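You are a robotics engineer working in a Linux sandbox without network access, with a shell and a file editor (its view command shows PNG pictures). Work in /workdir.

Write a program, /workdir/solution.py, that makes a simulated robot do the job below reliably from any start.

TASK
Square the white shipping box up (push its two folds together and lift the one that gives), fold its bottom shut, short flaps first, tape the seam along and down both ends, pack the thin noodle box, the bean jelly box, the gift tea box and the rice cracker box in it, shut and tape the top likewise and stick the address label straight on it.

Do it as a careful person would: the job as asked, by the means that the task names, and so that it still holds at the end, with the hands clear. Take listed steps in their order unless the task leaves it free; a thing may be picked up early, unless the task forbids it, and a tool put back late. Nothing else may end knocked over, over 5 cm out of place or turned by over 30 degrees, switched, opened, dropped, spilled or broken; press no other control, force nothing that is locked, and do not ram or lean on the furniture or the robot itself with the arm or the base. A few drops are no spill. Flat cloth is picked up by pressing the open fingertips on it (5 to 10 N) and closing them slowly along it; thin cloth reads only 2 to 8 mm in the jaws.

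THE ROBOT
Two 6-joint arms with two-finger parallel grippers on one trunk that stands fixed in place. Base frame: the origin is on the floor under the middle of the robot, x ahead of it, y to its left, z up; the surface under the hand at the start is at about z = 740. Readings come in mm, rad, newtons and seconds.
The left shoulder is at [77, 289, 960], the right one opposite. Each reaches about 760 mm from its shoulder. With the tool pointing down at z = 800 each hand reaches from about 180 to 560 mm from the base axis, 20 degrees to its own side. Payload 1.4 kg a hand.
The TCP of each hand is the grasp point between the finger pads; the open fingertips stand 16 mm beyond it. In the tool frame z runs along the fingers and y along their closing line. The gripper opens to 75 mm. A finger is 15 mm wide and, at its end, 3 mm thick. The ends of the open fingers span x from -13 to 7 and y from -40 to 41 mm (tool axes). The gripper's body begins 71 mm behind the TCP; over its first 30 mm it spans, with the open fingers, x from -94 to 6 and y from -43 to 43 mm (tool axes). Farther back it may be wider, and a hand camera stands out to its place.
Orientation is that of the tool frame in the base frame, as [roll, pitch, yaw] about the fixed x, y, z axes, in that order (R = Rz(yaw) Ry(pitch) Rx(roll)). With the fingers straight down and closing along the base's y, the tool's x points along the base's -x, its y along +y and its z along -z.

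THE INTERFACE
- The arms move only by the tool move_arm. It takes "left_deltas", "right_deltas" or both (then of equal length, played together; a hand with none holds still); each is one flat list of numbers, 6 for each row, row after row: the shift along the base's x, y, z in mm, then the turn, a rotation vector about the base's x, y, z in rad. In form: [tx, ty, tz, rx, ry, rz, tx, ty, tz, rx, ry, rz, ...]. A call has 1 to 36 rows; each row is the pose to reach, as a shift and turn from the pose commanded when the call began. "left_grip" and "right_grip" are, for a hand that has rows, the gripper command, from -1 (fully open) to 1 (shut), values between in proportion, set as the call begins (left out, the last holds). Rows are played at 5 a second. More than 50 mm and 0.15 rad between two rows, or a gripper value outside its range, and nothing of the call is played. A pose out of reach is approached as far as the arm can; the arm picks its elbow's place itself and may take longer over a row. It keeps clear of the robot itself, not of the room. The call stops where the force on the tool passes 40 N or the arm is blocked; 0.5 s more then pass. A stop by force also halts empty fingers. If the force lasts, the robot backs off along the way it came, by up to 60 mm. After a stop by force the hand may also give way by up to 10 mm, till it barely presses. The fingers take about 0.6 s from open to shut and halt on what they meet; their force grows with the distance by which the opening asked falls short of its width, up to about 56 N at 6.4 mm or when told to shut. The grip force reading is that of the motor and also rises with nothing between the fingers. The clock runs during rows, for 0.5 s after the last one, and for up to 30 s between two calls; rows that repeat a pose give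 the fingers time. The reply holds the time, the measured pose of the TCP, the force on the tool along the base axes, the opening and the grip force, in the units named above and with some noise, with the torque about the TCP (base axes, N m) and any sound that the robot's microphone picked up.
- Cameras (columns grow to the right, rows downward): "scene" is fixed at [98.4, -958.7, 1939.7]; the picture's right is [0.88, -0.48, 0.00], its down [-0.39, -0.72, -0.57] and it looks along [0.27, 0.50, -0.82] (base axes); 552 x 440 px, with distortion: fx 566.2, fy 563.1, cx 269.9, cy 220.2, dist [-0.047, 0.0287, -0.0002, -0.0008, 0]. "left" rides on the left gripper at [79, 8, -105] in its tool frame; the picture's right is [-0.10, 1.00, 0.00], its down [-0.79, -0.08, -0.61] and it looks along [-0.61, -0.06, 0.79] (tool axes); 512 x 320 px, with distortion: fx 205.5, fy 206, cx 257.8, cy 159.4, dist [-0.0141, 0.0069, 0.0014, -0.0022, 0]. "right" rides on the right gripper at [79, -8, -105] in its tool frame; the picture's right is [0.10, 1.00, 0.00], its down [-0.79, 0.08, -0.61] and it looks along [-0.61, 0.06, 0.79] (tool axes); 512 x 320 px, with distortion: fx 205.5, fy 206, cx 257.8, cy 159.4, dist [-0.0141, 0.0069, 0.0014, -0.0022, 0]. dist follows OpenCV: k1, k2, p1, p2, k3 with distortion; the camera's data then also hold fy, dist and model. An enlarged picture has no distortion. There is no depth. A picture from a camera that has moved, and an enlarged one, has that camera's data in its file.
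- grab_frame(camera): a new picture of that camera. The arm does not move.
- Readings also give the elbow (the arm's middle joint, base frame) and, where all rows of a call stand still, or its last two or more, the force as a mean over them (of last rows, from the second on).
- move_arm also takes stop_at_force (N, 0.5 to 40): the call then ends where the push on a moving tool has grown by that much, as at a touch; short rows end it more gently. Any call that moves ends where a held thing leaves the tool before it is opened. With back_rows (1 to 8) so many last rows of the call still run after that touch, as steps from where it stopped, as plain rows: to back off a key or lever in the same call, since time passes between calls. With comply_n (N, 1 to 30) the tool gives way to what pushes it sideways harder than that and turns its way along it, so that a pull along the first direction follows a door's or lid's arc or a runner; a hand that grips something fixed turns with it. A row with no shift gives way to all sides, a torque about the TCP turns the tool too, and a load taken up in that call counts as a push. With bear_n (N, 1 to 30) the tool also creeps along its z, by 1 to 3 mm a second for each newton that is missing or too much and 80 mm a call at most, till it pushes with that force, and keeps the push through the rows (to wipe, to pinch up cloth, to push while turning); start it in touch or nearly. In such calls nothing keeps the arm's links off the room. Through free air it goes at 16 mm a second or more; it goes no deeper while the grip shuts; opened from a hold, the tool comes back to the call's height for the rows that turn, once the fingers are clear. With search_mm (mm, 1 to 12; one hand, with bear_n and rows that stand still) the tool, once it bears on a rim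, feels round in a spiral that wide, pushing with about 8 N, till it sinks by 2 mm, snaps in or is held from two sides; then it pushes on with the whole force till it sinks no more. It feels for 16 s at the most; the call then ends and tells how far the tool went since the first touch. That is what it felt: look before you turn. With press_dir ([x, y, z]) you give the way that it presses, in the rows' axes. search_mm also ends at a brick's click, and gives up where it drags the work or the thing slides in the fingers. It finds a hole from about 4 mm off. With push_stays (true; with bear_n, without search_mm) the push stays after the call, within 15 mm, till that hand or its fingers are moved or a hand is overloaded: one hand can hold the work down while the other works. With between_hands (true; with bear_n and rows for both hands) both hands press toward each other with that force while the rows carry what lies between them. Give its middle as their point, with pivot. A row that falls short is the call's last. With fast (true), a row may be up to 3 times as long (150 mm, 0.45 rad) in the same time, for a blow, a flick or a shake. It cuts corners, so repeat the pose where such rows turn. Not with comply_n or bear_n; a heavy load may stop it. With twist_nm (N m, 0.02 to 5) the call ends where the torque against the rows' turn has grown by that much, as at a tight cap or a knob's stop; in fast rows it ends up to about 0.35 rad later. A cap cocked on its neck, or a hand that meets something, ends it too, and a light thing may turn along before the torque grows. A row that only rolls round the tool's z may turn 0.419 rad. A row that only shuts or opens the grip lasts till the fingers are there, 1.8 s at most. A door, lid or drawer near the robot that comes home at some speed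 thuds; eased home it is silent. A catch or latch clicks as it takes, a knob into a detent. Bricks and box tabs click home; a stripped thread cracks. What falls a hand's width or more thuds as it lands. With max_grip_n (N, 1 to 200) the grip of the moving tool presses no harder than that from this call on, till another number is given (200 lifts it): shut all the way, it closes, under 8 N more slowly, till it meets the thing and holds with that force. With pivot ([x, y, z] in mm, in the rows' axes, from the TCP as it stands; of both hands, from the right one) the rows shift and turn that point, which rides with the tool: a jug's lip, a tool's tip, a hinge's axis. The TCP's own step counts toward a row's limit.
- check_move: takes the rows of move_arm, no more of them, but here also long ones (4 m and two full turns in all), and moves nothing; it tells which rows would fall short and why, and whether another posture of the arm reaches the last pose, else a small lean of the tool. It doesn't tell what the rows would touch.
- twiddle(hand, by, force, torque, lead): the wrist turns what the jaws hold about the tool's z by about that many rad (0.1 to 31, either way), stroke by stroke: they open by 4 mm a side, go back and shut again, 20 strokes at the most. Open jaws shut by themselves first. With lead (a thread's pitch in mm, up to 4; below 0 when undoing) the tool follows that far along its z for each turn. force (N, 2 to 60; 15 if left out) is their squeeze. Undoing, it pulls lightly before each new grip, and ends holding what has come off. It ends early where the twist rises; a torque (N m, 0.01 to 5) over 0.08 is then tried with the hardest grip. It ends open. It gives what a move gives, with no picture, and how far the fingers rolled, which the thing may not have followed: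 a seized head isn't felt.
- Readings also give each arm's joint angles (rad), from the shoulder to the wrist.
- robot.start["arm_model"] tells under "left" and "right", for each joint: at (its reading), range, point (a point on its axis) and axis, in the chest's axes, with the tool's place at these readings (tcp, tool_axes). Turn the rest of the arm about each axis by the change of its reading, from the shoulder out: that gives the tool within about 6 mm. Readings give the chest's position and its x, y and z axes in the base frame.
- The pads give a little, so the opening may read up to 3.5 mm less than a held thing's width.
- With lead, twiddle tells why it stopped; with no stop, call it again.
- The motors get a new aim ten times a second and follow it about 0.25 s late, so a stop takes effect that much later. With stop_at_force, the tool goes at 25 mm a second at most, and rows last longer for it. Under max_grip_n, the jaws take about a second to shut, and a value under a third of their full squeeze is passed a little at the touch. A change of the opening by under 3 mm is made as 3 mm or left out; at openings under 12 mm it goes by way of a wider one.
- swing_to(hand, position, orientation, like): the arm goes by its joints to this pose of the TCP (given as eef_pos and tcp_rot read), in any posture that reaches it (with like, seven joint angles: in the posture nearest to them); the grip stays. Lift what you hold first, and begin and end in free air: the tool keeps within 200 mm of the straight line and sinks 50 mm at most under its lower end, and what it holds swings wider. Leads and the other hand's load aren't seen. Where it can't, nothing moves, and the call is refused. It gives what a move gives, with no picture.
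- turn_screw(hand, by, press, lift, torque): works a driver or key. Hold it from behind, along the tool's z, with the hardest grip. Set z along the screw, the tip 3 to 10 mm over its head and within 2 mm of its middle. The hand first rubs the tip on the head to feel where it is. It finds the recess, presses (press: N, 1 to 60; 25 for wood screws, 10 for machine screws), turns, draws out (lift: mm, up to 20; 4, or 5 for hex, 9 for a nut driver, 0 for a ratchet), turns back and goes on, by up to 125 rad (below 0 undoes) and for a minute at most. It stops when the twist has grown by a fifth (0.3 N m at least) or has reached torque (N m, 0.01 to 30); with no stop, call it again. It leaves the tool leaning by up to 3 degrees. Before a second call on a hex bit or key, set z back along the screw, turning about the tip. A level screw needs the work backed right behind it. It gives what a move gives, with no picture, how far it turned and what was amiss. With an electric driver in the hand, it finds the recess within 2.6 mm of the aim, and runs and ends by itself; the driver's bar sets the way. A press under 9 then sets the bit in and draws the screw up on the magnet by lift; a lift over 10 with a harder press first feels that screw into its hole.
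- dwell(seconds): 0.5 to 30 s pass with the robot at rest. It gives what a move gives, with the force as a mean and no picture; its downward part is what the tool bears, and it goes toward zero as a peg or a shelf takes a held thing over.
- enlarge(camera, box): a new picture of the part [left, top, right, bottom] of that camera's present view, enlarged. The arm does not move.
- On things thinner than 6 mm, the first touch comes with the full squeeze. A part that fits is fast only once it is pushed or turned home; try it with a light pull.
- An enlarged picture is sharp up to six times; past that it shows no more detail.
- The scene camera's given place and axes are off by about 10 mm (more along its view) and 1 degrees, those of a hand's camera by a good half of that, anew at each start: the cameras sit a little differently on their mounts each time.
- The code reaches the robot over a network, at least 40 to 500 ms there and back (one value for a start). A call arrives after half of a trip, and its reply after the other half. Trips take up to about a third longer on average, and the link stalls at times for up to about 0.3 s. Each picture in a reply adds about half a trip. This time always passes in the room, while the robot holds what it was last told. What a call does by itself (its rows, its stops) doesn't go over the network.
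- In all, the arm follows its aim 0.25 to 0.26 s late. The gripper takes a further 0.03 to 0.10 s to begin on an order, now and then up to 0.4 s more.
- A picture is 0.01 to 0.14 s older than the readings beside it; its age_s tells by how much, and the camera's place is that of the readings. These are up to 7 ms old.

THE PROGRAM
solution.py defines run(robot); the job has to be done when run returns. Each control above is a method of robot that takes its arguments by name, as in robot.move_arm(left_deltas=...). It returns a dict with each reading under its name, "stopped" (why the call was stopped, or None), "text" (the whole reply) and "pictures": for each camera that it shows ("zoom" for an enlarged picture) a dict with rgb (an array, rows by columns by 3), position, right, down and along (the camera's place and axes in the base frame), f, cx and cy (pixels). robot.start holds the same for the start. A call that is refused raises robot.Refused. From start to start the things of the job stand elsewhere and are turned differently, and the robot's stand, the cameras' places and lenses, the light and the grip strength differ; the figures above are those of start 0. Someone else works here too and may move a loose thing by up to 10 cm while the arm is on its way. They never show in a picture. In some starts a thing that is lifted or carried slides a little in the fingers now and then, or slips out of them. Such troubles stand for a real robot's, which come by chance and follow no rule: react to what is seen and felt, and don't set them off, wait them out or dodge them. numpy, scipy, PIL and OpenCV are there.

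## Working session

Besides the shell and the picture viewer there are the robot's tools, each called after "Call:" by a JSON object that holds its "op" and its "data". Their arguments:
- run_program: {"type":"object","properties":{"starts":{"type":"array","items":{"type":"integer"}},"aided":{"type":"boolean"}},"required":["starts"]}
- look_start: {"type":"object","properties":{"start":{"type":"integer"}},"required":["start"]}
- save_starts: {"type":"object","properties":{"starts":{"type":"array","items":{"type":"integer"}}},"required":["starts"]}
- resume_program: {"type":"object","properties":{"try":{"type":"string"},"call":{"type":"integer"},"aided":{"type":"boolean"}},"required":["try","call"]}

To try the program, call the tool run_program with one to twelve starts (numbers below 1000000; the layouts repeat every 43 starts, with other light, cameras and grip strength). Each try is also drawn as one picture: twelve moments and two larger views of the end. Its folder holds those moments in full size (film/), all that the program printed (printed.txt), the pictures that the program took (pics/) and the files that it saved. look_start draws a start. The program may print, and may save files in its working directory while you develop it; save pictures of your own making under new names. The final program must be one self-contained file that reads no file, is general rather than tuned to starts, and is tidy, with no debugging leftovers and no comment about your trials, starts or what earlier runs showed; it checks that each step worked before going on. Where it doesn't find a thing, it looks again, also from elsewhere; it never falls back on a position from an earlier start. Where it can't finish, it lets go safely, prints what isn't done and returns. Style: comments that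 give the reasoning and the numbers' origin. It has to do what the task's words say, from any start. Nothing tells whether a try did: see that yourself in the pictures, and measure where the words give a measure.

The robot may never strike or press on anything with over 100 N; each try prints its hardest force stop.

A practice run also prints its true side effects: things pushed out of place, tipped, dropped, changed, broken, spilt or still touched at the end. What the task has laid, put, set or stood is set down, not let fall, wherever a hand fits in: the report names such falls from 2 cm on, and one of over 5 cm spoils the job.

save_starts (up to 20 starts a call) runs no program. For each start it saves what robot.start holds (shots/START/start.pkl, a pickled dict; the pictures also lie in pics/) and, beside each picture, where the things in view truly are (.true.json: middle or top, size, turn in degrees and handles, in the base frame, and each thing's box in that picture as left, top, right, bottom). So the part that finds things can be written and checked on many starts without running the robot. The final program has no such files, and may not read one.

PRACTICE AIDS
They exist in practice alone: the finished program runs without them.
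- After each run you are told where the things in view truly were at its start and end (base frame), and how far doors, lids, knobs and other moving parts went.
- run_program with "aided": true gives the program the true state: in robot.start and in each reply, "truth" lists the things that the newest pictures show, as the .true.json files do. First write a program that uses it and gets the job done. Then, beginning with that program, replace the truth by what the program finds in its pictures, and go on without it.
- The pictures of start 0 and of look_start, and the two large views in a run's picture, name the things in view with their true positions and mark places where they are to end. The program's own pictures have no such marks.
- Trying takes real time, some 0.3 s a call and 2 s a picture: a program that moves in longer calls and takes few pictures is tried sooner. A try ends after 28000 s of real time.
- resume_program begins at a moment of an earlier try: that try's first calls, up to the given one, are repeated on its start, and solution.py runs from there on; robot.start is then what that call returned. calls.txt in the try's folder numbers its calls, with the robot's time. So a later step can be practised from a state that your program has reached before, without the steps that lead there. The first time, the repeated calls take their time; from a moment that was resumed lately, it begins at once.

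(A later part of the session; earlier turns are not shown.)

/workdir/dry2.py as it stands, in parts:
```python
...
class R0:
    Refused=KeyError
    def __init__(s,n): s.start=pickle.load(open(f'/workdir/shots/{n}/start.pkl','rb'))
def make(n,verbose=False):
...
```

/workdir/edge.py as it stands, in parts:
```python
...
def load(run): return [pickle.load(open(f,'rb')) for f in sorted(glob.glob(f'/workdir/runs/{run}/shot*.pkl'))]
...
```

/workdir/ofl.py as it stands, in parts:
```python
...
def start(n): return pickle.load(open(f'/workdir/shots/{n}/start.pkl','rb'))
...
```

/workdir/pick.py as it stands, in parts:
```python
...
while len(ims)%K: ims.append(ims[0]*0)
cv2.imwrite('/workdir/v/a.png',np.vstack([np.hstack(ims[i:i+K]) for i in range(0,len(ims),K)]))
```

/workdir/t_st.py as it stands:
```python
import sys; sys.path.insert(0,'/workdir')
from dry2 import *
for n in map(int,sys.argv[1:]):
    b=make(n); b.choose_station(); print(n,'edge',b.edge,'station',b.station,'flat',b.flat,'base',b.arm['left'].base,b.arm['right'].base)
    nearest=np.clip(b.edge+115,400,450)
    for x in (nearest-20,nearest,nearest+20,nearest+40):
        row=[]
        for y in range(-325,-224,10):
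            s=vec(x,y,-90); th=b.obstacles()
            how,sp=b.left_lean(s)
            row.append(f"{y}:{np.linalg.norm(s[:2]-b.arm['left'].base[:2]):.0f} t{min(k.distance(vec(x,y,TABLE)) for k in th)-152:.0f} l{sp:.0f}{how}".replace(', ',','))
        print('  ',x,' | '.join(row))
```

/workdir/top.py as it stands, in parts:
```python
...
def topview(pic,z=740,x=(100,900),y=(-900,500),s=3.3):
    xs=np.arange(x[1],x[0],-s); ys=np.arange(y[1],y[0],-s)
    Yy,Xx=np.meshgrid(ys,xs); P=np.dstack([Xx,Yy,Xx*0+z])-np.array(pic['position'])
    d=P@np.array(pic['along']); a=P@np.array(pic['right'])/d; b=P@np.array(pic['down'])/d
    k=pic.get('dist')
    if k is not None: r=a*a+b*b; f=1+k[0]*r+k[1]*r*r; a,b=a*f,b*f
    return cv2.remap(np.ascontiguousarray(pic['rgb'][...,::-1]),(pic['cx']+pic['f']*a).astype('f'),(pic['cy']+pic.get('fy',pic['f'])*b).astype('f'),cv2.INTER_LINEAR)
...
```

```bash
cd /workdir && cat src/steps3.py
```

```text
from steps2 import *


def holding(item, hold, up=0.0, roll=0.0):
    """The hand's pose at an item, `up` mm higher and rolled about the item's length.

    hold: which way along the item the hand faces, its lean along and its tilt across it, its skew to it, and the tips' offset."""
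    way, lean, tilt, skew, offset = hold
    ahead, (_, width, height) = way * item.u, item.size
    tips = max(height - 20, 8 + (width / 2 + 4) * abs(sind(tilt))) * Z + offset * ahead
    rolled = turn(item.u, roll)
    return by_tip(item.c + (up + width / 2 * abs(sind(roll))) * Z + rolled @ tips,
                  rolled @ turn(Z, skew) @ turn(item.u, tilt) @ tool(sind(lean) * ahead - cosd(lean) * Z, -ahead))


def width_in(item, hold):
    """How wide the item is between the fingers, which are 15 mm broad."""
    return (item.size[1] + 15 * abs(sind(hold[3]))) / cosd(hold[3])


def jaws(gap):
    """The gripper command for this opening."""
    return max(-1, 1 - gap / 37.5)


def pinching(tip, ahead, slant, pitch):
    """The fingers one over the other on a label that runs `ahead`, coming in at a slant and pitched down."""
    along = turn(Z, slant) @ ahead
    return by_tip(tip, turn(cross(Z, ahead), pitch) @ tool(along, cross(Z, along)))


# How high the hands carry the goods: the left one over the feeder, the right one over the open flaps.
CLEAR = {'left': 130, 'right': 235}
# Two stacks, lengthwise and side by side: how far from the carton's middle, and how far the hand leans toward it so that the
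# fingers clear the wall. Over the near stack it leans less, or the wrist's motor would come down on the far flap.
STACKS = {'far': (35, 10), 'near': (-31, -5)}
FLOOR = 7.0                         # two layers of card
BESIDE = 42.0                       # the label's middle from the seam: 76 mm wide, it fits on one flap


class Job(Closing):
    def __init__(self, robot):
        super().__init__(robot)
        self.stacks = dict.fromkeys(STACKS, FLOOR)                      # how high the carton is filled on either side
        self.attempts = dict.fromkeys(GOODS, 0)
        self.aside = np.zeros(3)                                        # how far from the station the carton is packed
        self.label_laid = False

    # ------------------------------------------------------------ packing

    def fits(self, h, item, hold, others, stretch=540):
        """Whether the hand reaches the item in this way without touching anything, its wrist at most `stretch` from the arm's foot."""
        pose, gap = holding(item, hold), width_in(item, hold) + 16
        if np.hypot(*(pose[0] + pose[1] @ WRIST - self.arm[h].base)[:2]) > stretch:
            return False
        parts = hand_parts(pose, gap)
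        hand, body = np.vstack(parts + hand_parts(pose, item.size[1])[:2]), np.vstack(parts[2:])
        if min([(block.distance(hand[:, :3]) - hand[:, 3]).min() for block in others]
               + [(np.minimum(item.distance(body[:, :3]), body[:, 2] - TABLE) - body[:, 3]).min()]) < 4:
            return False
        if self.room(h, [pose, holding(item, hold, 60)], gap) < 0.06 or self.spare(h, pose, others, gap) < 3:
            return False
        # On the way up the hand may not graze anything, nor the item the carton.
        return all(self.spare(h, up, others, gap) > 3 and others[-1].distance(item.outline() + up[0] - pose[0]).min() > 3
                   for up in self.lane(h, pose, CLEAR[h]))

    def hold_for(self, h, item, others, askew=False):
        """The plainest hold in which this hand can take the item, or None.

        The right hand has to hold it square, to fit into the carton. The left one may as a last resort take it askew,
        near one end and with the arm almost straight."""
        out = unit((item.c - self.arm[h].base) * [1, 1, 0])
        leans, tilts = ((0, -12, 12, -24, 24, 34, 44), (0, 7, 14)) if h == 'left' else ((0,), (0,))
        skews, offsets = ((0, 12, 22), np.arange(0, 20 - item.size[0] / 2, -14)) if askew else ((0,), (0, -12))
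        beside, holds = np.sign(item.v @ out), []
        for way, lean, tilt, skew, offset in product((1, -1), leans, tilts, skews, offsets):
            away = np.sign(way * item.u @ out)
            holds.append((way, lean * away, tilt * beside, skew * beside * np.sign(item.u @ out), offset * away))
        effort = lambda hold: np.abs(hold[1:]) @ [1, 2.5, 1, 2] - 10 * hold[0] * item.u @ out
        return next((hold for hold in sorted(holds, key=effort) if self.fits(h, item, hold, others, 578 if askew else 540)), None)

    def relay_for(self, item, hold, others):
        """Another, free place where the left hand can set the item down and the right hand can take it, or None.

        The two hands' ideas of a place differ by up to 15 mm, so it should lie that far inside the right one's reach."""
        middle = self.station[:2] + [-20, 250]
        spots = [(x, y, yaw) for x, y in grid(middle, 170, 20) for yaw in range(-150, 91, 15)]
        spots.sort(key=lambda s: np.hypot(*(s[:2] - middle)) + abs(s[2]) / 2)
        for margin, (x, y, yaw) in product((15, 0), spots):
            spot = Block((x, y, yaw + 90 * (hold[0] - 1)), item.size)
            rim, farther = spot.outline(), spot.pose + margin * unit((spot.c - self.arm['right'].base) * [1, 1, 0])
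            if np.linalg.norm(spot.c - item.c) < 20 and abs(wrap(spot.yaw - item.yaw, 180)) < 20:
                continue
            if rim[:, 0].min() > self.edge + 10 and min(block.distance(rim).min() for block in others) > 20:
                if (self.fits('left', spot, hold, others) and all(self.hold_for('right', Block(p, item.size), others) for p in (farther, spot.pose))
                        and self.spare('left', [self.above('left', holding(end, hold), CLEAR['left']) for end in (item, spot)], others, 64) > 8):
                    return spot
        return None

    def around_item(self, name, carton=None):
        return self.obstacles(name) + [Block(self.box.pose if carton is None else carton, self.box.size + [14, 14, 0])]

    def plain_move(self, name, others):
        """How the right hand packs the item, or else how the left one hands it on; None if neither can."""
        item = self.goods[name]
        hold = self.hold_for('right', item, others)
        if hold:
            return self.put_in, name, hold
        hold = self.hold_for('left', item, others)
        spot = hold and self.relay_for(item, hold, others)
        return spot and (self.hand_on, name, hold, spot)

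    def way_out(self, name):
        """Where the carton can slide, counted from the station, so that the hands get at an item that lies against it; or None."""
        things = self.obstacles() + gun_blocks(self.gun)
        for aside in (vec(0, -55, 0), vec(0, 55, 0), vec(0, -95, 0), vec(0, -135, 0)) if apart([self.box], [self.goods[name]]) < 70 else ():
            way = [Block(pose, self.box.size) for pose in np.linspace(self.box.pose, self.station + aside, 4)]
            if apart(way, things) > min(8, apart([self.box], things) - 4) and self.plain_move(name, self.around_item(name, way[-1].pose)):
                return aside
        return None

    def nearer(self, item, hold, others):
        """A place 70 mm nearer to the middle of the left arm's reach to which the item can slide freely, or None."""
        for aside in (0, 25, -25, 50, -50):
            shift = turn(Z, aside) @ unit(vec(400, 250, TABLE) - item.c)
            spots = [Block(item.pose + by * shift, item.size) for by in (25, 50, 70)]
            if apart(spots, others) > min(8, apart([item], others)) and all(self.fits('left', spot, hold, others, 578) for spot in spots):
                return spots[-1]
        return None

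    def next_move(self):
        """The item to deal with next and how: in the listed order, as far as the hands get at them without many attempts."""
        for name in sorted(self.goods, key=lambda name: self.attempts[name] // 6):
            move = self.plain_move(name, self.around_item(name))
            if move:
                return move
        for name in sorted(self.goods, key=lambda name: (self.attempts[name] // 2, -apart([self.goods[name]], self.around_item(name)))):
            item, others, aside = self.goods[name], self.around_item(name), self.way_out(name)
            if aside is not None and (aside != self.aside).any():
                return self.make_way, name, aside
            hold = self.hold_for('left', item, others, askew=True)
            spot = hold and self.nearer(item, hold, others)
            way = self.dragging('left', item.at(0), 70 * unit(vec(400, 250, TABLE) - item.c), others)
            moves = list(filter(None, (spot and (self.tug, name, hold, spot), way and (self.draw_near, name, way))))
            if moves:
                return moves[self.attempts[name] % len(moves)]
        raise Trouble('the hands do not get at the ' + ' and the '.join(self.goods))

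    def still_there(self, h, name, hold):
        """Looks at the item from the approaching hand. Returns False if it has to be planned for anew."""
        before = self.goods[name]
        if not self.follow(name, self.look(h)):
            self.strayed.add(name)
            return False
        return self.goods[name].is_like(before) and self.room(h, [holding(self.goods[name], hold)]) > -0.03

    def take(self, h, name, hold, lift=55):
        """Picks the item up. Returns False, the hand over its place, if it is not as expected."""
        at = lambda up: holding(self.goods[name], hold, up)
        least, most = self.goods[name].size[1], width_in(self.goods[name], hold)
        lane = self.lane(h, at(60), CLEAR[h])
        self.swing(**{h: lane[-1]}, grip={h: jaws(most + 18)})
        self.move(**{h: lane[-2::-1] + [at(60)]}, hold=1)
        if not self.still_there(h, name, hold):
            return False
        self.move(**{h: at(40)})
        self.settle(**{h: at(40)})
        if not self.still_there(h, name, hold):
            return False
        self.move(**{h: at(0)}, speed=60)
        if self.pose(h)[0][2] < at(11)[0][2]:                           # else a finger stands on it
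            self.settle(**{h: at(0)}, within=2, tries=1)
            self.grip(h, 1, 8, max_grip_n=14)                           # enough for 100 g, and it leaves no dent
        self.note('gripped', name, self.gap(h), least)  #dev
        if not least - 6 < self.gap(h) < most + 4:
            self.strayed.add(name)
            self.grip(h, jaws(most + 18))
            self.move(**{h: at(60)}, speed=70)
            return False
        self.held[h] = name, lambda: self.bring(h, self.goods[name], hold)
        self.move(**{h: at(lift)}, speed=70)
        return True

    def lies(self, name, item):
        """Notes where an item has come to lie. In the carton it is done with, and the stacks that it covers go on from it."""
        self.goods[name], box = item, self.box
        if box.distance(item.c) < 0:
            across = (self.goods.pop(name).outline() - box.c) @ box.v
            for side, (middle, _) in STACKS.items():
                if across.min() - 22 < middle < across.max() + 22:
                    self.stacks[side] = max(self.stacks[side], item.at(0)[2] - TABLE)

    def bring(self, h, item, hold):
        self.move(**{h: self.lane(h, self.goal(h), max(CLEAR[h], self.goal(h)[0][2] - TABLE))})
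        lane = self.lane(h, holding(item, hold, 60), CLEAR[h])
        self.swing(**{h: lane[-1]})
        self.move(**{h: lane[-2::-1]})
        self.put(h, item, hold)

    def put(self, h, item, hold, roll=0.0):
        self.move(**{h: holding(item, hold, 25, roll)}, speed=100)
        self.settle(**{h: holding(item, hold, 25, roll)})
        self.let_go(h, item, hold, roll)

    def let_go(self, h, item, hold, roll=0.0):
        at = lambda up: holding(item, hold, up, roll)
        self.move(**{h: at(1)}, speed=40)
        if self.gap(h) < item.size[1] - 8:
            raise Trouble('the ' + self.held[h][0] + ' is no longer in the hand')
        self.lies(self.held.pop(h)[0], item)
        self.grip(h, jaws(width_in(item, hold) + 9), max_grip_n=200)
        self.move(**{h: at(45)}, speed=70)

    def hand_on(self, name, hold, spot):
        """The left hand, which does not reach the carton, sets the item down for the right one."""
        taken = self.take('left', name, hold)
        if taken:
            self.bring('left', spot, hold)
        self.move(left=self.above('left', self.goal('left'), 150))
        self.rest('left')
        return taken

    def make_way(self, name, aside):
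        """Draws the carton away from an item, so that a finger fits between them."""
        self.aside = aside
        self.straighten(OPEN, self.station + aside)

    def tug(self, name, hold, spot):
        """A hold askew is too weak to carry the item, so it stays on the table while the left hand draws it nearer."""
        if self.take('left', name, hold, lift=3):
            self.let_go('left', spot, hold)
        self.move(left=self.above('left', self.goal('left'), 150))
        self.rest('left')

    def draw_near(self, name, way):
        """Draws an item that no hand can grip nearer by its top."""
        self.drag(1, left=way)
        self.rest('left')

    def put_in(self, name, hold):
        """Sets the item on the lower of the two stacks."""
        taken = self.take('right', name, hold)
        if taken:
            item, box = self.goods[name], self.box
            side, way = min(self.stacks, key=self.stacks.get), np.sign(item.u @ box.u)
            middle, roll = STACKS[side]
            there = lambda across, floor: Block((*box.at(-way * hold[0] * hold[4], across)[:2], box.yaw + 90 * (1 - way)), item.size, floor)
            over, entering = holding(there(0, box.size[2] + 16), hold), holding(there(0.6 * middle, 120), hold, 0, roll * way / 2)
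            self.move(right=self.lane('right', self.goal('right'), CLEAR['right']))
            self.swing(right=over)
            self.settle(right=over)
            self.move(right=entering, speed=100)
            self.put('right', there(middle, self.stacks[side]), hold, roll * way)
            self.move(right=[entering, over], speed=120)
            self.note('packed', name, self.stacks, look='right', truth=True)  #dev
        else:
            self.move(right=self.lane('right', self.goal('right'), CLEAR['right']))
        self.rest('right')
        return taken

    def find_fallen(self, name):
        """Finds an item that has slipped out of a hand. In the carton it is put on its stack, or else the stacks go on from it."""
        box = self.box
        self.swing(right=by_tip(box.at(-25, 0, 50), tool(-Z, -box.u)), hold=2, grip={'right': -1})
        views = self.look('right')
        self.rest('right')
        inside = np.array([box.at(along, across, 35 - box.size[2]) for along in range(-100, 101, 5) for across in range(-70, 71, 5)])
        self.note('colour inside', (views[0].sample(GOODS[name][1], inside) > 0.2).mean(), truth=True)  #dev
        if (views[0].sample(GOODS[name][1], inside) > 0.2).mean() < 0.015:
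            self.goods[name], self.lost = self.find_item(name, self.look_aside()), None
            return
        shapes = [Item(name, on_side, floor) for on_side in (False, True) for floor in {FLOOR, *self.stacks.values()}]
        match = max((best_match(shape, views, search(shape, views, grid(box.pose, 78, 6), range(0, 180, 8), 4)) for shape in shapes),
                    key=lambda match: match.score)
        item = self.goods[name] = Block(match.pose, match.shape.size, match.shape.floor)
        self.lost = None
        walls = [part_of(box.pose, offset, (*size, box.size[2])) for s in (-1, 1) for offset, size in (((s * 120, 0), (7, 177)), ((0, s * 85), (247, 7)))]
        tilt = -np.clip((item.c - box.c) @ item.v / 3.5, -14, 14)
        holds = [(way, 0, -tilt, 0, way * np.clip((box.c - item.c) @ item.u, -24, 24)) for way in (1, -1)]
        hold = match.share > 0.5 and next((hold for hold in holds if self.fits('right', item, hold, walls)), None)
        self.note('fallen inside', item.pose, item.size, item.c[2], match.share, hold)  #dev
        if not (hold and self.put_in(name, hold)):
            self.lies(name, item)

    def pack(self):
        if not self.lost:
            self.check_goods(self.look_aside())
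        for _ in range(24):
            self.straighten(OPEN, self.station + self.aside)
            if self.lost:
                self.find_fallen(self.lost)
            elif self.goods:
                step, *how = self.next_move()
                self.note(step.__name__, *[getattr(x, 'pose', x) for x in how if not isinstance(x, list)])  #dev
                self.attempts[how[0]] += 1
                if not step(*how):                                      # unless it was set down, only a look tells where it lies
                    self.check_goods(self.look_aside())
            if not self.goods:
                return
        raise Trouble('the hands do not get at the ' + ' and the '.join(self.goods))

    # ------------------------------------------------------------ the label

    def on_feeder(self, slant, pitch, back, up=0.0):
        """The left hand at the label's overhanging end, its tips `back` mm from the label's middle."""
        ahead = turn(Z, self.label[2]) @ X
        return pinching(vec(*self.label[:2], TABLE + 75 + up + (back - 42) * pitch / 75) - back * ahead, ahead, slant, pitch)

    def on_lid(self, slant, along, up, across=BESIDE):
        return pinching(self.box.at(along, across, up), self.box.u, slant, 25)

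    def take_label(self):
        """Pinches the label's free end, which overhangs by 25 mm, and peels it off the feeder."""
        def ease(how):
            taking = [self.on_feeder(*how, *at) for at in ((80, 40), (72,), (40,))]
            room = min(self.room('left', taking, 30), self.room('left', [self.on_lid(how[0], -22, 80), self.on_lid(how[0], -39, 12)]))
            spare = min(self.spare('left', pose, [self.box], 30) for pose in taking)
            return min(room / 0.1, spare / 15, 1) - abs(how[0] + 25) / 200 - how[1] / 100

        for _ in range(3):
            before, how = self.label, max(product(range(-65, -24, 10), (15, 24, 33)), key=ease)
            self.swing(left=self.in_reach('left', self.on_feeder(*how, 90, 60)), hold=1, grip={'left': 0.2})
            self.label = self.find_label(self.look(), self.label)
            if np.abs(self.label - before).max() < 10:
                break
        self.note('label', self.label, how, ease(how))  #dev
        self.swing(left=self.in_reach('left', self.on_feeder(*how, 90, 60)), grip={'left': 0.2})    # it may have looked from elsewhere
        for back, speed in ((72, 150), (40, 40)):
            self.move(left=self.on_feeder(*how, back), speed=speed)
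            self.settle(left=self.on_feeder(*how, back))
        self.grip('left', 1, 8, max_grip_n=30)
        self.slant = how[0]
        self.move(left=self.on_feeder(*how, 48, 14), speed=20)
        self.move(left=self.in_reach('left', self.on_feeder(*how, 90, 65)), speed=30)
        self.note('label off', truth=True)  #dev

    def hang_label(self):
        """Holds the label over its place. It may have turned in the fingers, so the right hand looks and the left makes up for it.

        Returns how far beside the seam the left fingertips then are."""
        box, across = self.box, BESIDE

        def looking(lean, camera):
            side = turn(Z, camera) @ box.u
            return [by_tip(box.at(55, BESIDE, 100) - 40 * side, tool(lean * box.u - Z, side))]

        self.swing(left=self.on_lid(self.slant, -22, 80))
        self.swing(right=looking(*self.choose('right', looking, product((0, 0.2, 0.4), (100, 130, 160))))[0], hold=1, grip={'right': -1})
        for _ in range(4):
            self.move(left=self.on_lid(self.slant, -22, 80, across), speed=40)
            self.settle(left=self.on_lid(self.slant, -22, 80, across))
            views, place = self.look('right'), box.at(50, BESIDE)
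            poses = search(HANGING_BAND, views, grid(place, 44, 4), box.yaw + np.arange(-24, 25, 3), 4)
            band = best_match(HANGING_BAND, views, poses, spread=(15, 15, 8, 0, 12, 2, 12))
            turned, off = band.pose[2] - box.yaw, (band.pose[:2] - place[:2]) @ box.v[:2]
            self.note('hanging', band.pose, band.hits, band.seen, turned, off, self.slant, across)  #dev
            if band.hits < 18:
                self.slant = None
                raise Trouble('the label is not in the hand')
            if abs(turned) < 1.5 and abs(off) < 3:
                break
            self.slant -= turned
            across += 90 * sind(turned) - off                           # the band is 90 mm from the fingertips
        return across

    def on_label(self, label, along, up, push=0.0):
        return (*by_tip(label.at(along, 0, up), tool(0.2 * label.u - Z, -label.u)), -push * Z)

    def lay_label(self):
        """As the instruction card shows it: on top, along the seam and beside it."""
        if self.label_laid:
            return
        if self.slant is None:
            self.station[0] = max(self.station[0], self.edge + 135)     # turned, the carton needs more of the table
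            self.spin(SHUT, -3, slack=1.3)                              # the seam now points where the left hand can lay the label
            self.take_label()
        across = self.hang_label()
        slant, self.slant, self.label_laid = self.slant, None, True
        # The far end droops and lands first; the hand then draws back as it sinks, so that the label lies down taut.
        self.move(left=[self.on_lid(slant, *w, across) for w in ((-21, 58), (-30, 40), (-36, 25), (-39, 12))], speed=30)
        label = part_of(self.box.pose, (0, BESIDE), self.box.size)
        self.swing(right=self.on_label(label, 45, 70)[:2], grip={'right': -0.3})
        self.move(right=[self.on_label(label, along, *w) for along in (45, 15, 5) for w in ((13,), (0, 6), (0, 6), (13,))][:-1], speed=60)
        self.grip('left', 0.75, max_grip_n=200)
        p, R = self.goal('left')
        self.move(left=(p - 29 * R[:, 2] + 3 * Z, R), speed=25)
        self.move(left=(p - 29 * R[:, 2] + 60 * (label.v + Z), R), speed=80)
        self.rest('left')
        self.move(right=[self.on_label(label, 5, 0), self.on_label(label, 5, 70)], speed=60)
        self.rest()

    def smooth_label(self):
        """Dabs the label down from end to end, along its edges and along its middle; a stroke would drag the carton."""
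        self.find_box(SHUT)
        guess = part_of(self.box.pose, (0, BESIDE), self.box.size).pose
        label = Block(self.find('the label on the carton', lambda views: around(BAND, views, guess, 0.5), self.look()).pose, self.box.size)
        self.note('band', label.pose, self.box.pose, (label.c - self.box.c) @ self.box.v, truth=True)  #dev
        self.swing(right=self.on_label(label, 50, 60)[:2])
        for grip, places in ((-0.55, range(48, -49, -24)), (0.5, range(-48, 49, 24))):
            self.move(right=self.on_label(label, places[0], 15), grip={'right': grip}, hold=2)
            self.move(right=[self.on_label(label, along, *w) for along in places for w in ((10,), (0,), (0, 6), (0, 6), (0,), (10,))], speed=60)
        self.move(right=self.on_label(label, 48, 80))
        self.note('band', truth=True)  #dev
        self.rest()
        if abs(label.yaw - self.box.yaw) > 8:
            print('The label is not quite straight.')

    def return_gun(self):
        """Lays the gun where it was, or as near to that as the arm reaches."""
        inward = unit(self.arm['right'].base[:2] - self.home[:2])
        self.shift_gun([self.home + [*(nearer * inward), -turned] for nearer, turned in ((0, 0), (10, 8), (20, 12), (28, 18))])

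    def steps(self):
        """Each step starts from what it sees, so that it can be taken up again after trouble."""
        return [('finding the things', self.survey),
                ('making room', self.make_room),
                ('squaring the box', self.square),
                ('standing it up', self.stand_up),
                ('setting it straight', lambda: self.square_up(STANDING)),
                ('folding the bottom shut', lambda: self.fold_flaps(BOTTOM_UP)),
                ('taping the bottom', lambda: self.tape(BOTTOM_UP)),
                ('turning the box over', self.turn_over),
                ('packing', self.pack),
                ('setting it straight again', lambda: self.square_up(OPEN)),
                ('folding the top shut', lambda: self.fold_flaps(SHUT)),
                ('taping the top', lambda: self.tape(SHUT)),
                ('laying the label on', self.lay_label),
                ('smoothing it down', self.smooth_label),
                ('putting the tape gun back', self.return_gun)]

    def attempt(self, name, step):
        """Tries a step up to four times. Returns whether it is done; either way the hands end empty and clear."""
        for tries_left in (3, 2, 1, 0):
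            try:
                step()
                return True
            except Trouble as trouble:
                print(f'Trouble with {name}: {trouble}')
                self.failed(trouble)  #dev
            if not tries_left:
                self.slant = None                                       # the label is let go, too
            for _ in range(3):
                try:
                    self.recover()
                    break
                except Trouble as trouble:
                    print(f'Trouble with letting go: {trouble}')
                    self.failed(trouble)  #dev
        return False


def run(robot):
    job = Job(robot)
    steps = job.steps()
    while steps and job.attempt(*steps[0]):
        steps.pop(0)
    if steps:
        print('Not done: ' + ', '.join(name for name, _ in steps) + '.')
```

```bash
cd /workdir && cat src/survey.py && cat top.py
```

```text
from vision import *

# ---------------------------------------------------------------- the job

# Joint angles (degrees) at which a hand is out of the other's way and its camera shows the working place.
WATCH = {'left': (-15, -20, 95, 70, 70, -45), 'right': (-55, 10, 85, 70, 45, -100)}
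# Postures, all 120 mm or more over the table, that turn every joint widely and between them show the whole table.
TOUR = {'left': [(-65, 5, 115, 45, 40, -100), (10, 25, 145, -60, 55, -80), (10, 10, 115, -10, 45, -85), (5, -20, 150, 10, 90, -45),
                 (40, 0, 125, 40, 130, -100), (25, 20, 95, 55, 120, -70), (10, 50, 25, 70, 85, -60), (10, 50, 60, 70, 50, -20),
                 (10, 5, 135, 15, 35, 70), (10, 15, 120, 70, 70, 15), (-50, 30, 105, 75, 55, -35), (5, 20, 110, 75, 40, -95)],
        'right': [(-35, 15, 160, -65, 70, -70), (-35, 0, 160, -50, 55, -70), (-15, 45, 80, 40, 145, -90), (-15, 15, 100, 60, 130, -95),
                  (50, 20, 120, 70, 110, -15), (55, 35, 100, 35, 145, -100), (50, -5, 150, -10, 135, 90), (30, 35, 75, 75, 105, 90),
                  (-50, 20, 130, 75, 45, 65), (-30, 30, 100, 65, 50, 95), (-20, 15, 130, 65, 35, -55), (-45, 45, 70, 60, 35, -95)]}

# Further postures from which to look for a thing that the hands at rest do not see; the last shows all of the gun's side of the table.
ASIDE = {'left': [(10, -15, 85, 65, 100, -50), (10, 25, 60, 70, 70, -20)],
         'right': [(-25, -10, 75, 65, 80, -85), (-45, 30, 50, 70, 100, 0), (-60, 0, 90, 65, 110, -40)]}


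class Block:
    """Something box-shaped on the table. u is its long axis, v = z x u."""

    def __init__(self, pose, size, floor=0.0):
        self.pose, self.c, self.yaw, self.size = vec(*pose[:3]), vec(pose[0], pose[1], TABLE + floor), pose[2], vec(*size)
        self.u, self.v = turn(Z, self.yaw).T[:2]

    def at(self, along, across=0.0, up=0.0):
        """A point measured from the middle of the top."""
        return self.c + along * self.u + across * self.v + (self.size[2] + up) * Z

    def distance(self, points):
        d = np.abs((points - self.c) @ np.c_[self.u, self.v, Z]) - self.size * [0.5, 0.5, 1]
        return np.linalg.norm(np.maximum(d, 0), axis=-1) + np.minimum(d.max(-1), 0)

    def is_like(self, other):
        """Whether two looks can have shown the same thing unmoved: the two hands' ideas of a place differ by up to 15 mm."""
        return np.linalg.norm(self.c - other.c) < 20 and abs(self.yaw - other.yaw) < 6 and (self.size == other.size).all()

    def outline(self):
        s = np.linspace(-0.5, 0.5, 11)
        rim = np.array([(a, b) for a in s for b in s if max(abs(a), abs(b)) == 0.5]) * self.size[:2]
        return self.c + rim @ np.array([self.u, self.v])


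def part_of(pose, offset, size):
    """The block that lies at `offset` in the frame of a thing with this pose."""
    return Block(np.r_[pose[:2] + turn(Z, pose[2])[:2, :2] @ offset, pose[2]], size)


def flat_block(pose):
    return part_of(pose, (85, 0), (416, 274, 14))


class Survey(Robot):
    def __init__(self, robot):
        super().__init__(robot)
        self.box = None
        self.held = {}                  # for a hand that carries something: its name, and how to put it back
        self.slant = None               # while the left hand holds the label: the angle of the fingers to it
        self.lost = None                # what has slipped out of a hand or gone from its place, and is still to be found
        self.strayed = set()            # what has slipped out or been missed at any time, and so may lie anywhere and on its side

    def look(self, *hands):
        views = []
        for h in hands or HANDS:
            picture = self.call('grab_frame', camera=h)['pictures'][h]
            views.append(View(picture, h, self.arm, {k: self.joints(k) for k in HANDS}, {k: self.gap(k) for k in HANDS}))
        return views

    def rest(self, *hands):
        hands = hands or HANDS
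        self.swing(**{h: np.radians(WATCH[h]) for h in hands}, hold=1, grip={h: 1 for h in hands})
        for h in hands:
            self.make_sure(h)

    def tour(self):
        views = []
        for h in HANDS:
            for posture in TOUR[h]:
                self.swing(**{h: np.radians(posture)}, hold=2)
                views += self.look(h)
            self.rest(h)
        return views

    def survey(self):
        """Calibrates the arms on the flat carton and finds everything on the table."""
        self.rest()
        for _ in range(3):                      # again if the carton was moved meanwhile
            views = self.look()
            wide = lambda view: [pose for yaw in range(-135, 225, 90)
                                 for pose in search(FLAT, [view], grid((420, -180), 260, 14), range(yaw, yaw + 90, 6), slack=9)]
            first = max((best_match(FLAT, [view], wide(view), **UNCALIBRATED) for view in views), key=lambda m: m.score)
            views += self.tour()
            pose, agreed = calibrate(self.arm, views, first.pose[:3])
            if all(sum(view.hand == h for view in agreed) >= 8 for h in HANDS):
                break
        else:
            raise Trouble('the flat carton is not to be seen')
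        self.take_stock(pose, views)

    def take_stock(self, flat, views):
        self.flat = flat
        self.edge = table_edge(views, flat)
        self.free_to = flat_block(flat).outline()[:, 0].max()           # beyond this x, the instruction card may stand
        self.gun = self.home = self.find_gun(views)
        self.label = self.find_label(views)
        self.goods = {name: self.find_item(name, views) for name in GOODS}

    def find(self, what, finder, views, good=0.5):
        """The match that finder(views) gives; where it is not sure, the hands look from elsewhere."""
        for more in (self.look, self.look_aside, None):
            match = finder(views)
            self.note('   find', what, match and (match.pose[:4], match.hits, int(match.seen), round(match.score)))  #dev
            if shows(match, 20, good):
                return match
            if more:
                self.rest()
                views = more()
        raise Trouble(f'{what} is not to be seen')

    def look_aside(self):
        views = self.look()
        for h in HANDS:
            for posture in ASIDE[h]:
                self.swing(**{h: np.radians(posture)}, hold=2)
                views += self.look(h)
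            self.rest(h)
        return views

    def find_flat(self, views):
        return self.find('the flat carton', lambda views: around(FLAT, views, self.flat, 0.75), views, 0.65).pose[:3]

    def match_gun(self, views):
        yaws, left = (range(0, 360, 8), self.station[1] + 150) if 'gun' in self.strayed else (range(-60, 91, 8), -330)
        views = [view for view in views if view.hand == 'right']        # the left hand sees it only from afar and behind the carton
        return locate(GUN, views, 40, yaws, reach=125, allowed=lambda p: p[1] < left)

    def find_gun(self, views):
        return self.find('the tape gun', self.match_gun, views).pose[:3]

    def see_gun(self):
        """Looks at the gun from over it. The left hand may be holding the flaps, so a search has to wait till it has let go."""
        views = self.look('right')
        match = nearby(GUN, views, self.gun, 0.55) or self.match_gun(views)
        self.note('   find the tape gun', match and (match.pose[:4], match.hits, int(match.seen), round(match.score)))  #dev
        if not shows(match, 20, 0.5):
            self.lost = 'gun'
            raise Trouble('the tape gun is not where it was')
        self.gun = match.pose[:3]

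    def gun_has_moved(self):
        """A last look from just over the gun. It shows only a part of it, so another pose has to fit plainly better to count."""
        views = self.look('right')
        known, best = Match(GUN, views, self.gun), around(GUN, views, self.gun, 0.6)
        self.note('   last look', known.pose[:3] - self.gun, known.hits, int(known.seen), best.pose[:3] - self.gun, round(best.score - known.score))  #dev
        if best.share < 0.5 or best.score < known.score + 5 or np.abs(wrap(best.pose[:3] - self.gun)).max() < 12:
            return False
        self.gun = best.pose[:3]
        return True

    def find_label(self, views, near=None):
        anywhere = lambda views: locate(LABEL, views, 75, range(-60, 61, 8), RED, 70, lambda p: p[0] > 380 and -250 < p[1] < 330)
        return self.find('the label', lambda views: (near is not None and nearby(LABEL, views, near, 0.55)) or anywhere(views), views).pose[:3]

    def match_item(self, name, views, near=None):
        sides = {False, name in self.strayed}
        outside = lambda p: p[0] > self.edge and p[1] > -330 and (not self.box or self.box.distance(vec(p[0], p[1], TABLE)) > 0)
        matches = [nearby(Item(name, side, near.c[2] - TABLE), views, near.pose, 0.55) for side in sides] if near else []
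        if not any(matches):
            shapes = [Item(name, side) for side in sides]
            matches = [locate(shape, views, shape.size[2] / 2, range(0, 180, 12), allowed=outside) for shape in shapes]
        return max(filter(None, matches), key=lambda match: match.score, default=None)

    def find_item(self, name, views):
        match = self.find('the ' + name, lambda views: self.match_item(name, views), views)
        return Block(match.pose, match.shape.size)

    def follow(self, name, views):
        """Notes where these views show the item. Returns whether they show it plainly."""
        match = self.match_item(name, views, self.goods[name])
        self.note('   follow', name, match and (match.pose[:3], match.shape.size, match.hits, int(match.seen), round(match.score)))  #dev
        plain = shows(match, 20, 0.5)
        if plain or name in self.strayed and shows(match, 12, 0.35):    # half hidden, it is still a better guess than the old place
            self.goods[name] = Block(match.pose, match.shape.size, match.shape.floor)
        return plain

    def check_goods(self, views):
        """Follows the goods that have moved; for the others, what a nearer look told is kept. Returns whether any has."""
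        before = dict(self.goods)
        for name, item in before.items():
            self.follow(name, views)
            if self.goods[name].is_like(item):
                self.goods[name] = item
        moved = [(name, item.pose, self.goods[name].pose) for name, item in before.items() if self.goods[name] is not item]  #dev
        if moved: self.note('   MOVED', moved)  #dev
        return self.goods != before

    def find_box(self, *states):
        """Finds the carton, and returns which of these states it is in."""
        def finder(views):
            near = [nearby(state, views, self.box.pose, 0.42, state.shears) for state in states]
            if not any(near) or max(match.score for match in near if match) < 35:
                near = [around(state, views, self.box.pose, 0.42, state.shears, 170 if len(views) < 3 else 320) for state in states]
            return max(filter(None, near), key=lambda match: match.score)

        self.note('box', truth=True)  #dev
        match = self.find('the carton', finder, self.look(), 0.3)            # half-folded flaps hide many of its edges
        self.box, self.shear = Block(match.pose, match.shape.size), match.pose[3]
        return match.shape
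import pickle,cv2,numpy as np,sys
def topview(pic,z=740,x=(100,900),y=(-900,500),s=3.3):
    xs=np.arange(x[1],x[0],-s); ys=np.arange(y[1],y[0],-s)
    Yy,Xx=np.meshgrid(ys,xs); P=np.dstack([Xx,Yy,Xx*0+z])-np.array(pic['position'])
    d=P@np.array(pic['along']); a=P@np.array(pic['right'])/d; b=P@np.array(pic['down'])/d
    k=pic.get('dist')
    if k is not None: r=a*a+b*b; f=1+k[0]*r+k[1]*r*r; a,b=a*f,b*f
    return cv2.remap(np.ascontiguousarray(pic['rgb'][...,::-1]),(pic['cx']+pic['f']*a).astype('f'),(pic['cy']+pic.get('fy',pic['f'])*b).astype('f'),cv2.INTER_LINEAR)
if __name__=='__main__':
    ims=[]
    for n in range(20):
        S=pickle.load(open(f'shots/{n}/start.pkl','rb')); im=topview(S['pictures']['scene'],s=3.5)
        for (x,y) in ((380,-200),(380,0),(380,-400)): cv2.drawMarker(im,(int((500-y)/3.5),int((900-x)/3.5)),(0,0,255),0,8)
        cv2.putText(im,str(n),(3,16),0,0.6,(0,255,255),2); ims.append(im)
    cv2.imwrite('v/a.png',np.vstack([np.hstack(ims[i:i+4]) for i in range(0,20,4)]))
```

```bash
cd /workdir && cat > t_top.py <<'E'
import sys; sys.path.insert(0,'/workdir')
from top import *
ims=[]
for n in map(int,sys.argv[1:]):
    S=pickle.load(open(f'/workdir/shots/{n}/start.pkl','rb')); im=topview(S['pictures']['scene'],x=(100,900),y=(-800,450),s=2.0)
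    for x in range(200,900,100):
        for y in range(-700,450,100): cv2.drawMarker(im,(int((450-y)/2),int((900-x)/2)),(0,0,255) if (x,y)!=(400,-200) else (0,255,0),0,5 if (x,y)!=(400,-200) else 12)
    cv2.putText(im,str(n),(3,16),0,0.6,(0,255,255),2); ims.append(im)
if len(ims)%2: ims.append(ims[0]*0)
cv2.imwrite('/workdir/v/a.png',np.vstack([np.hstack(ims[i:i+2]) for i in range(0,len(ims),2)]))
E
python3 t_top.py 32 36 40 0; python3 t_st.py 32 36 40
```

```text
32 edge 192.0 station [ 400. -285.  -90.] flat [ 363.2 -294.3  -78.1] base [ 60.  300.1 919.1] [  60.  -299.9  919.1]
   380.0 -325:702 t52 l13(30,0) | -315:693 t42 l6(32,25) | -305:685 t32 l3(32,25) | -295:676 t22 l-2(22,0) | -285:667 t13 l-4(30,-20) | -275:658 t3 l-8(32,25) | -265:649 t-7 l-12(32,25) | -255:641 t-17 l-15(22,0) | -245:632 t-27 l-16(22,0) | -235:623 t-37 l-20(38,0) | -225:615 t-47 l-15(38,0)
   400.0 -325:712 t51 l7(32,45) | -315:703 t41 l5(32,45) | -305:694 t31 l3(32,45) | -295:685 t21 l-0(32,45) | -285:677 t11 l-6(32,45) | -275:668 t1 l-6(32,45) | -265:659 t-9 l-9(32,25) | -255:651 t-19 l-12(32,45) | -245:642 t-29 l-15(46,25) | -235:634 t-39 l-12(32,25) | -225:626 t-49 l-10(38,25)
   420.0 -325:721 t53 l8(32,45) | -315:713 t43 l4(32,45) | -305:704 t33 l-3(38,45) | -295:696 t23 l-8(32,45) | -285:687 t13 l-9(32,45) | -275:678 t3 l-3(38,45) | -265:670 t-7 l-6(32,45) | -255:662 t-17 l-6(32,45) | -245:653 t-27 l-6(32,45) | -235:645 t-37 l-3(32,45) | -225:637 t-46 l0(32,45)
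   440.0 -325:732 t49 l-4(32,45) | -315:723 t41 l-9(38,45) | -305:715 t33 l-15(32,45) | -295:706 t26 l-14(38,45) | -285:698 t16 l-11(38,45) | -275:689 t7 l-9(32,45) | -265:681 t-3 l-9(32,45) | -255:673 t-12 l-7(38,45) | -245:664 t-22 l-1(38,45) | -235:656 t-31 l3(38,45) | -225:648 t-41 l3(38,45)
36 edge 204.0 station [ 400. -235.  -90.] flat [ 373.9 -228.8  -92.2] base [ 59.9 299.9 919. ] [  59.9 -300.1  919. ]
   380.0 -325:702 t104 l18(30,0) | -315:693 t94 l18(30,0) | -305:684 t85 l18(32,45) | -295:676 t75 l13(32,45) | -285:667 t66 l12(32,45) | -275:658 t56 l12(32,45) | -265:649 t47 l4(32,45) | -255:641 t38 l3(32,45) | -245:632 t28 l2(32,45) | -235:623 t19 l-3(38,25) | -225:615 t10 l-6(32,45)
   400.0 -325:711 t99 l20(32,45) | -315:703 t89 l14(32,45) | -305:694 t79 l9(32,45) | -295:685 t70 l2(32,45) | -285:677 t60 l1(38,45) | -275:668 t50 l1(38,45) | -265:659 t41 l2(38,45) | -255:651 t31 l-1(38,45) | -245:642 t22 l-2(38,45) | -235:634 t12 l-2(32,45) | -225:625 t3 l-2(32,45)
   420.0 -325:721 t96 l7(38,45) | -315:713 t86 l4(38,0) | -305:704 t76 l-3(30,0) | -295:695 t66 l-4(30,0) | -285:687 t56 l-6(22,0) | -275:678 t46 l-10(32,45) | -265:670 t36 l-10(32,45) | -255:662 t26 l-9(32,45) | -245:653 t17 l-9(32,45) | -235:645 t7 l-9(32,45) | -225:637 t-3 l-9(32,45)
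   440.0 -325:731 t94 l-5(32,45) | -315:723 t84 l-3(38,0) | -305:714 t74 l-4(38,0) | -295:706 t64 l-6(30,0) | -285:698 t54 l-12(22,0) | -275:689 t44 l-13(22,0) | -265:681 t34 l-12(22,0) | -255:673 t24 l-14(22,0) | -245:664 t14 l-20(22,0) | -235:656 t4 l-22(32,45) | -225:648 t-6 l-22(32,45)
40 edge 318.0 station [ 433. -265.  -90.] flat [ 549.  -303.3  -83.8] base [ 60.  300.2 919.2] [  60.  -299.8  919.2]
   413.0 -325:718 t30 l8(38,45) | -315:709 t20 l11(38,45) | -305:701 t11 l6(38,45) | -295:692 t2 l9(38,45) | -285:683 t-8 l11(38,45) | -275:675 t-17 l12(32,45) | -265:666 t-26 l12(32,45) | -255:658 t-36 l12(32,45) | -245:650 t-45 l12(32,25) | -235:641 t-54 l12(32,25) | -225:633 t-63 l9(32,25)
   433.0 -325:728 t23 l0(32,45) | -315:719 t13 l0(32,45) | -305:711 t4 l-5(38,45) | -295:702 t-5 l-4(32,45) | -285:694 t-15 l-7(38,45) | -275:686 t-24 l-3(38,45) | -265:677 t-33 l0(38,45) | -255:669 t-43 l4(38,45) | -245:661 t-52 l5(32,45) | -235:652 t-61 l8(32,45) | -225:644 t-71 l7(32,45)
   453.0 -325:738 t18 l-7(32,25) | -315:730 t8 l-10(32,45) | -305:722 t-1 l-13(38,45) | -295:713 t-11 l-15(32,45) | -285:705 t-21 l-20(38,45) | -275:697 t-31 l-19(32,45) | -265:688 t-40 l-18(38,45) | -255:680 t-50 l-15(38,45) | -245:672 t-59 l-11(38,45) | -235:664 t-69 l-7(38,45) | -225:656 t-78 l-4(38,45)
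   473.0 -325:749 t16 l-7(32,25) | -315:741 t6 l-11(32,25) | -305:733 t-4 l-14(32,25) | -295:724 t-14 l-16(32,25) | -285:716 t-24 l-22(32,25) | -275:708 t-34 l-22(30,0) | -265:700 t-44 l-25(32,45) | -255:692 t-54 l-25(30,-20) | -245:684 t-64 l-24(30,-20) | -235:676 t-74 l-24(30,-20) | -225:668 t-84 l-20(30,-20)
```

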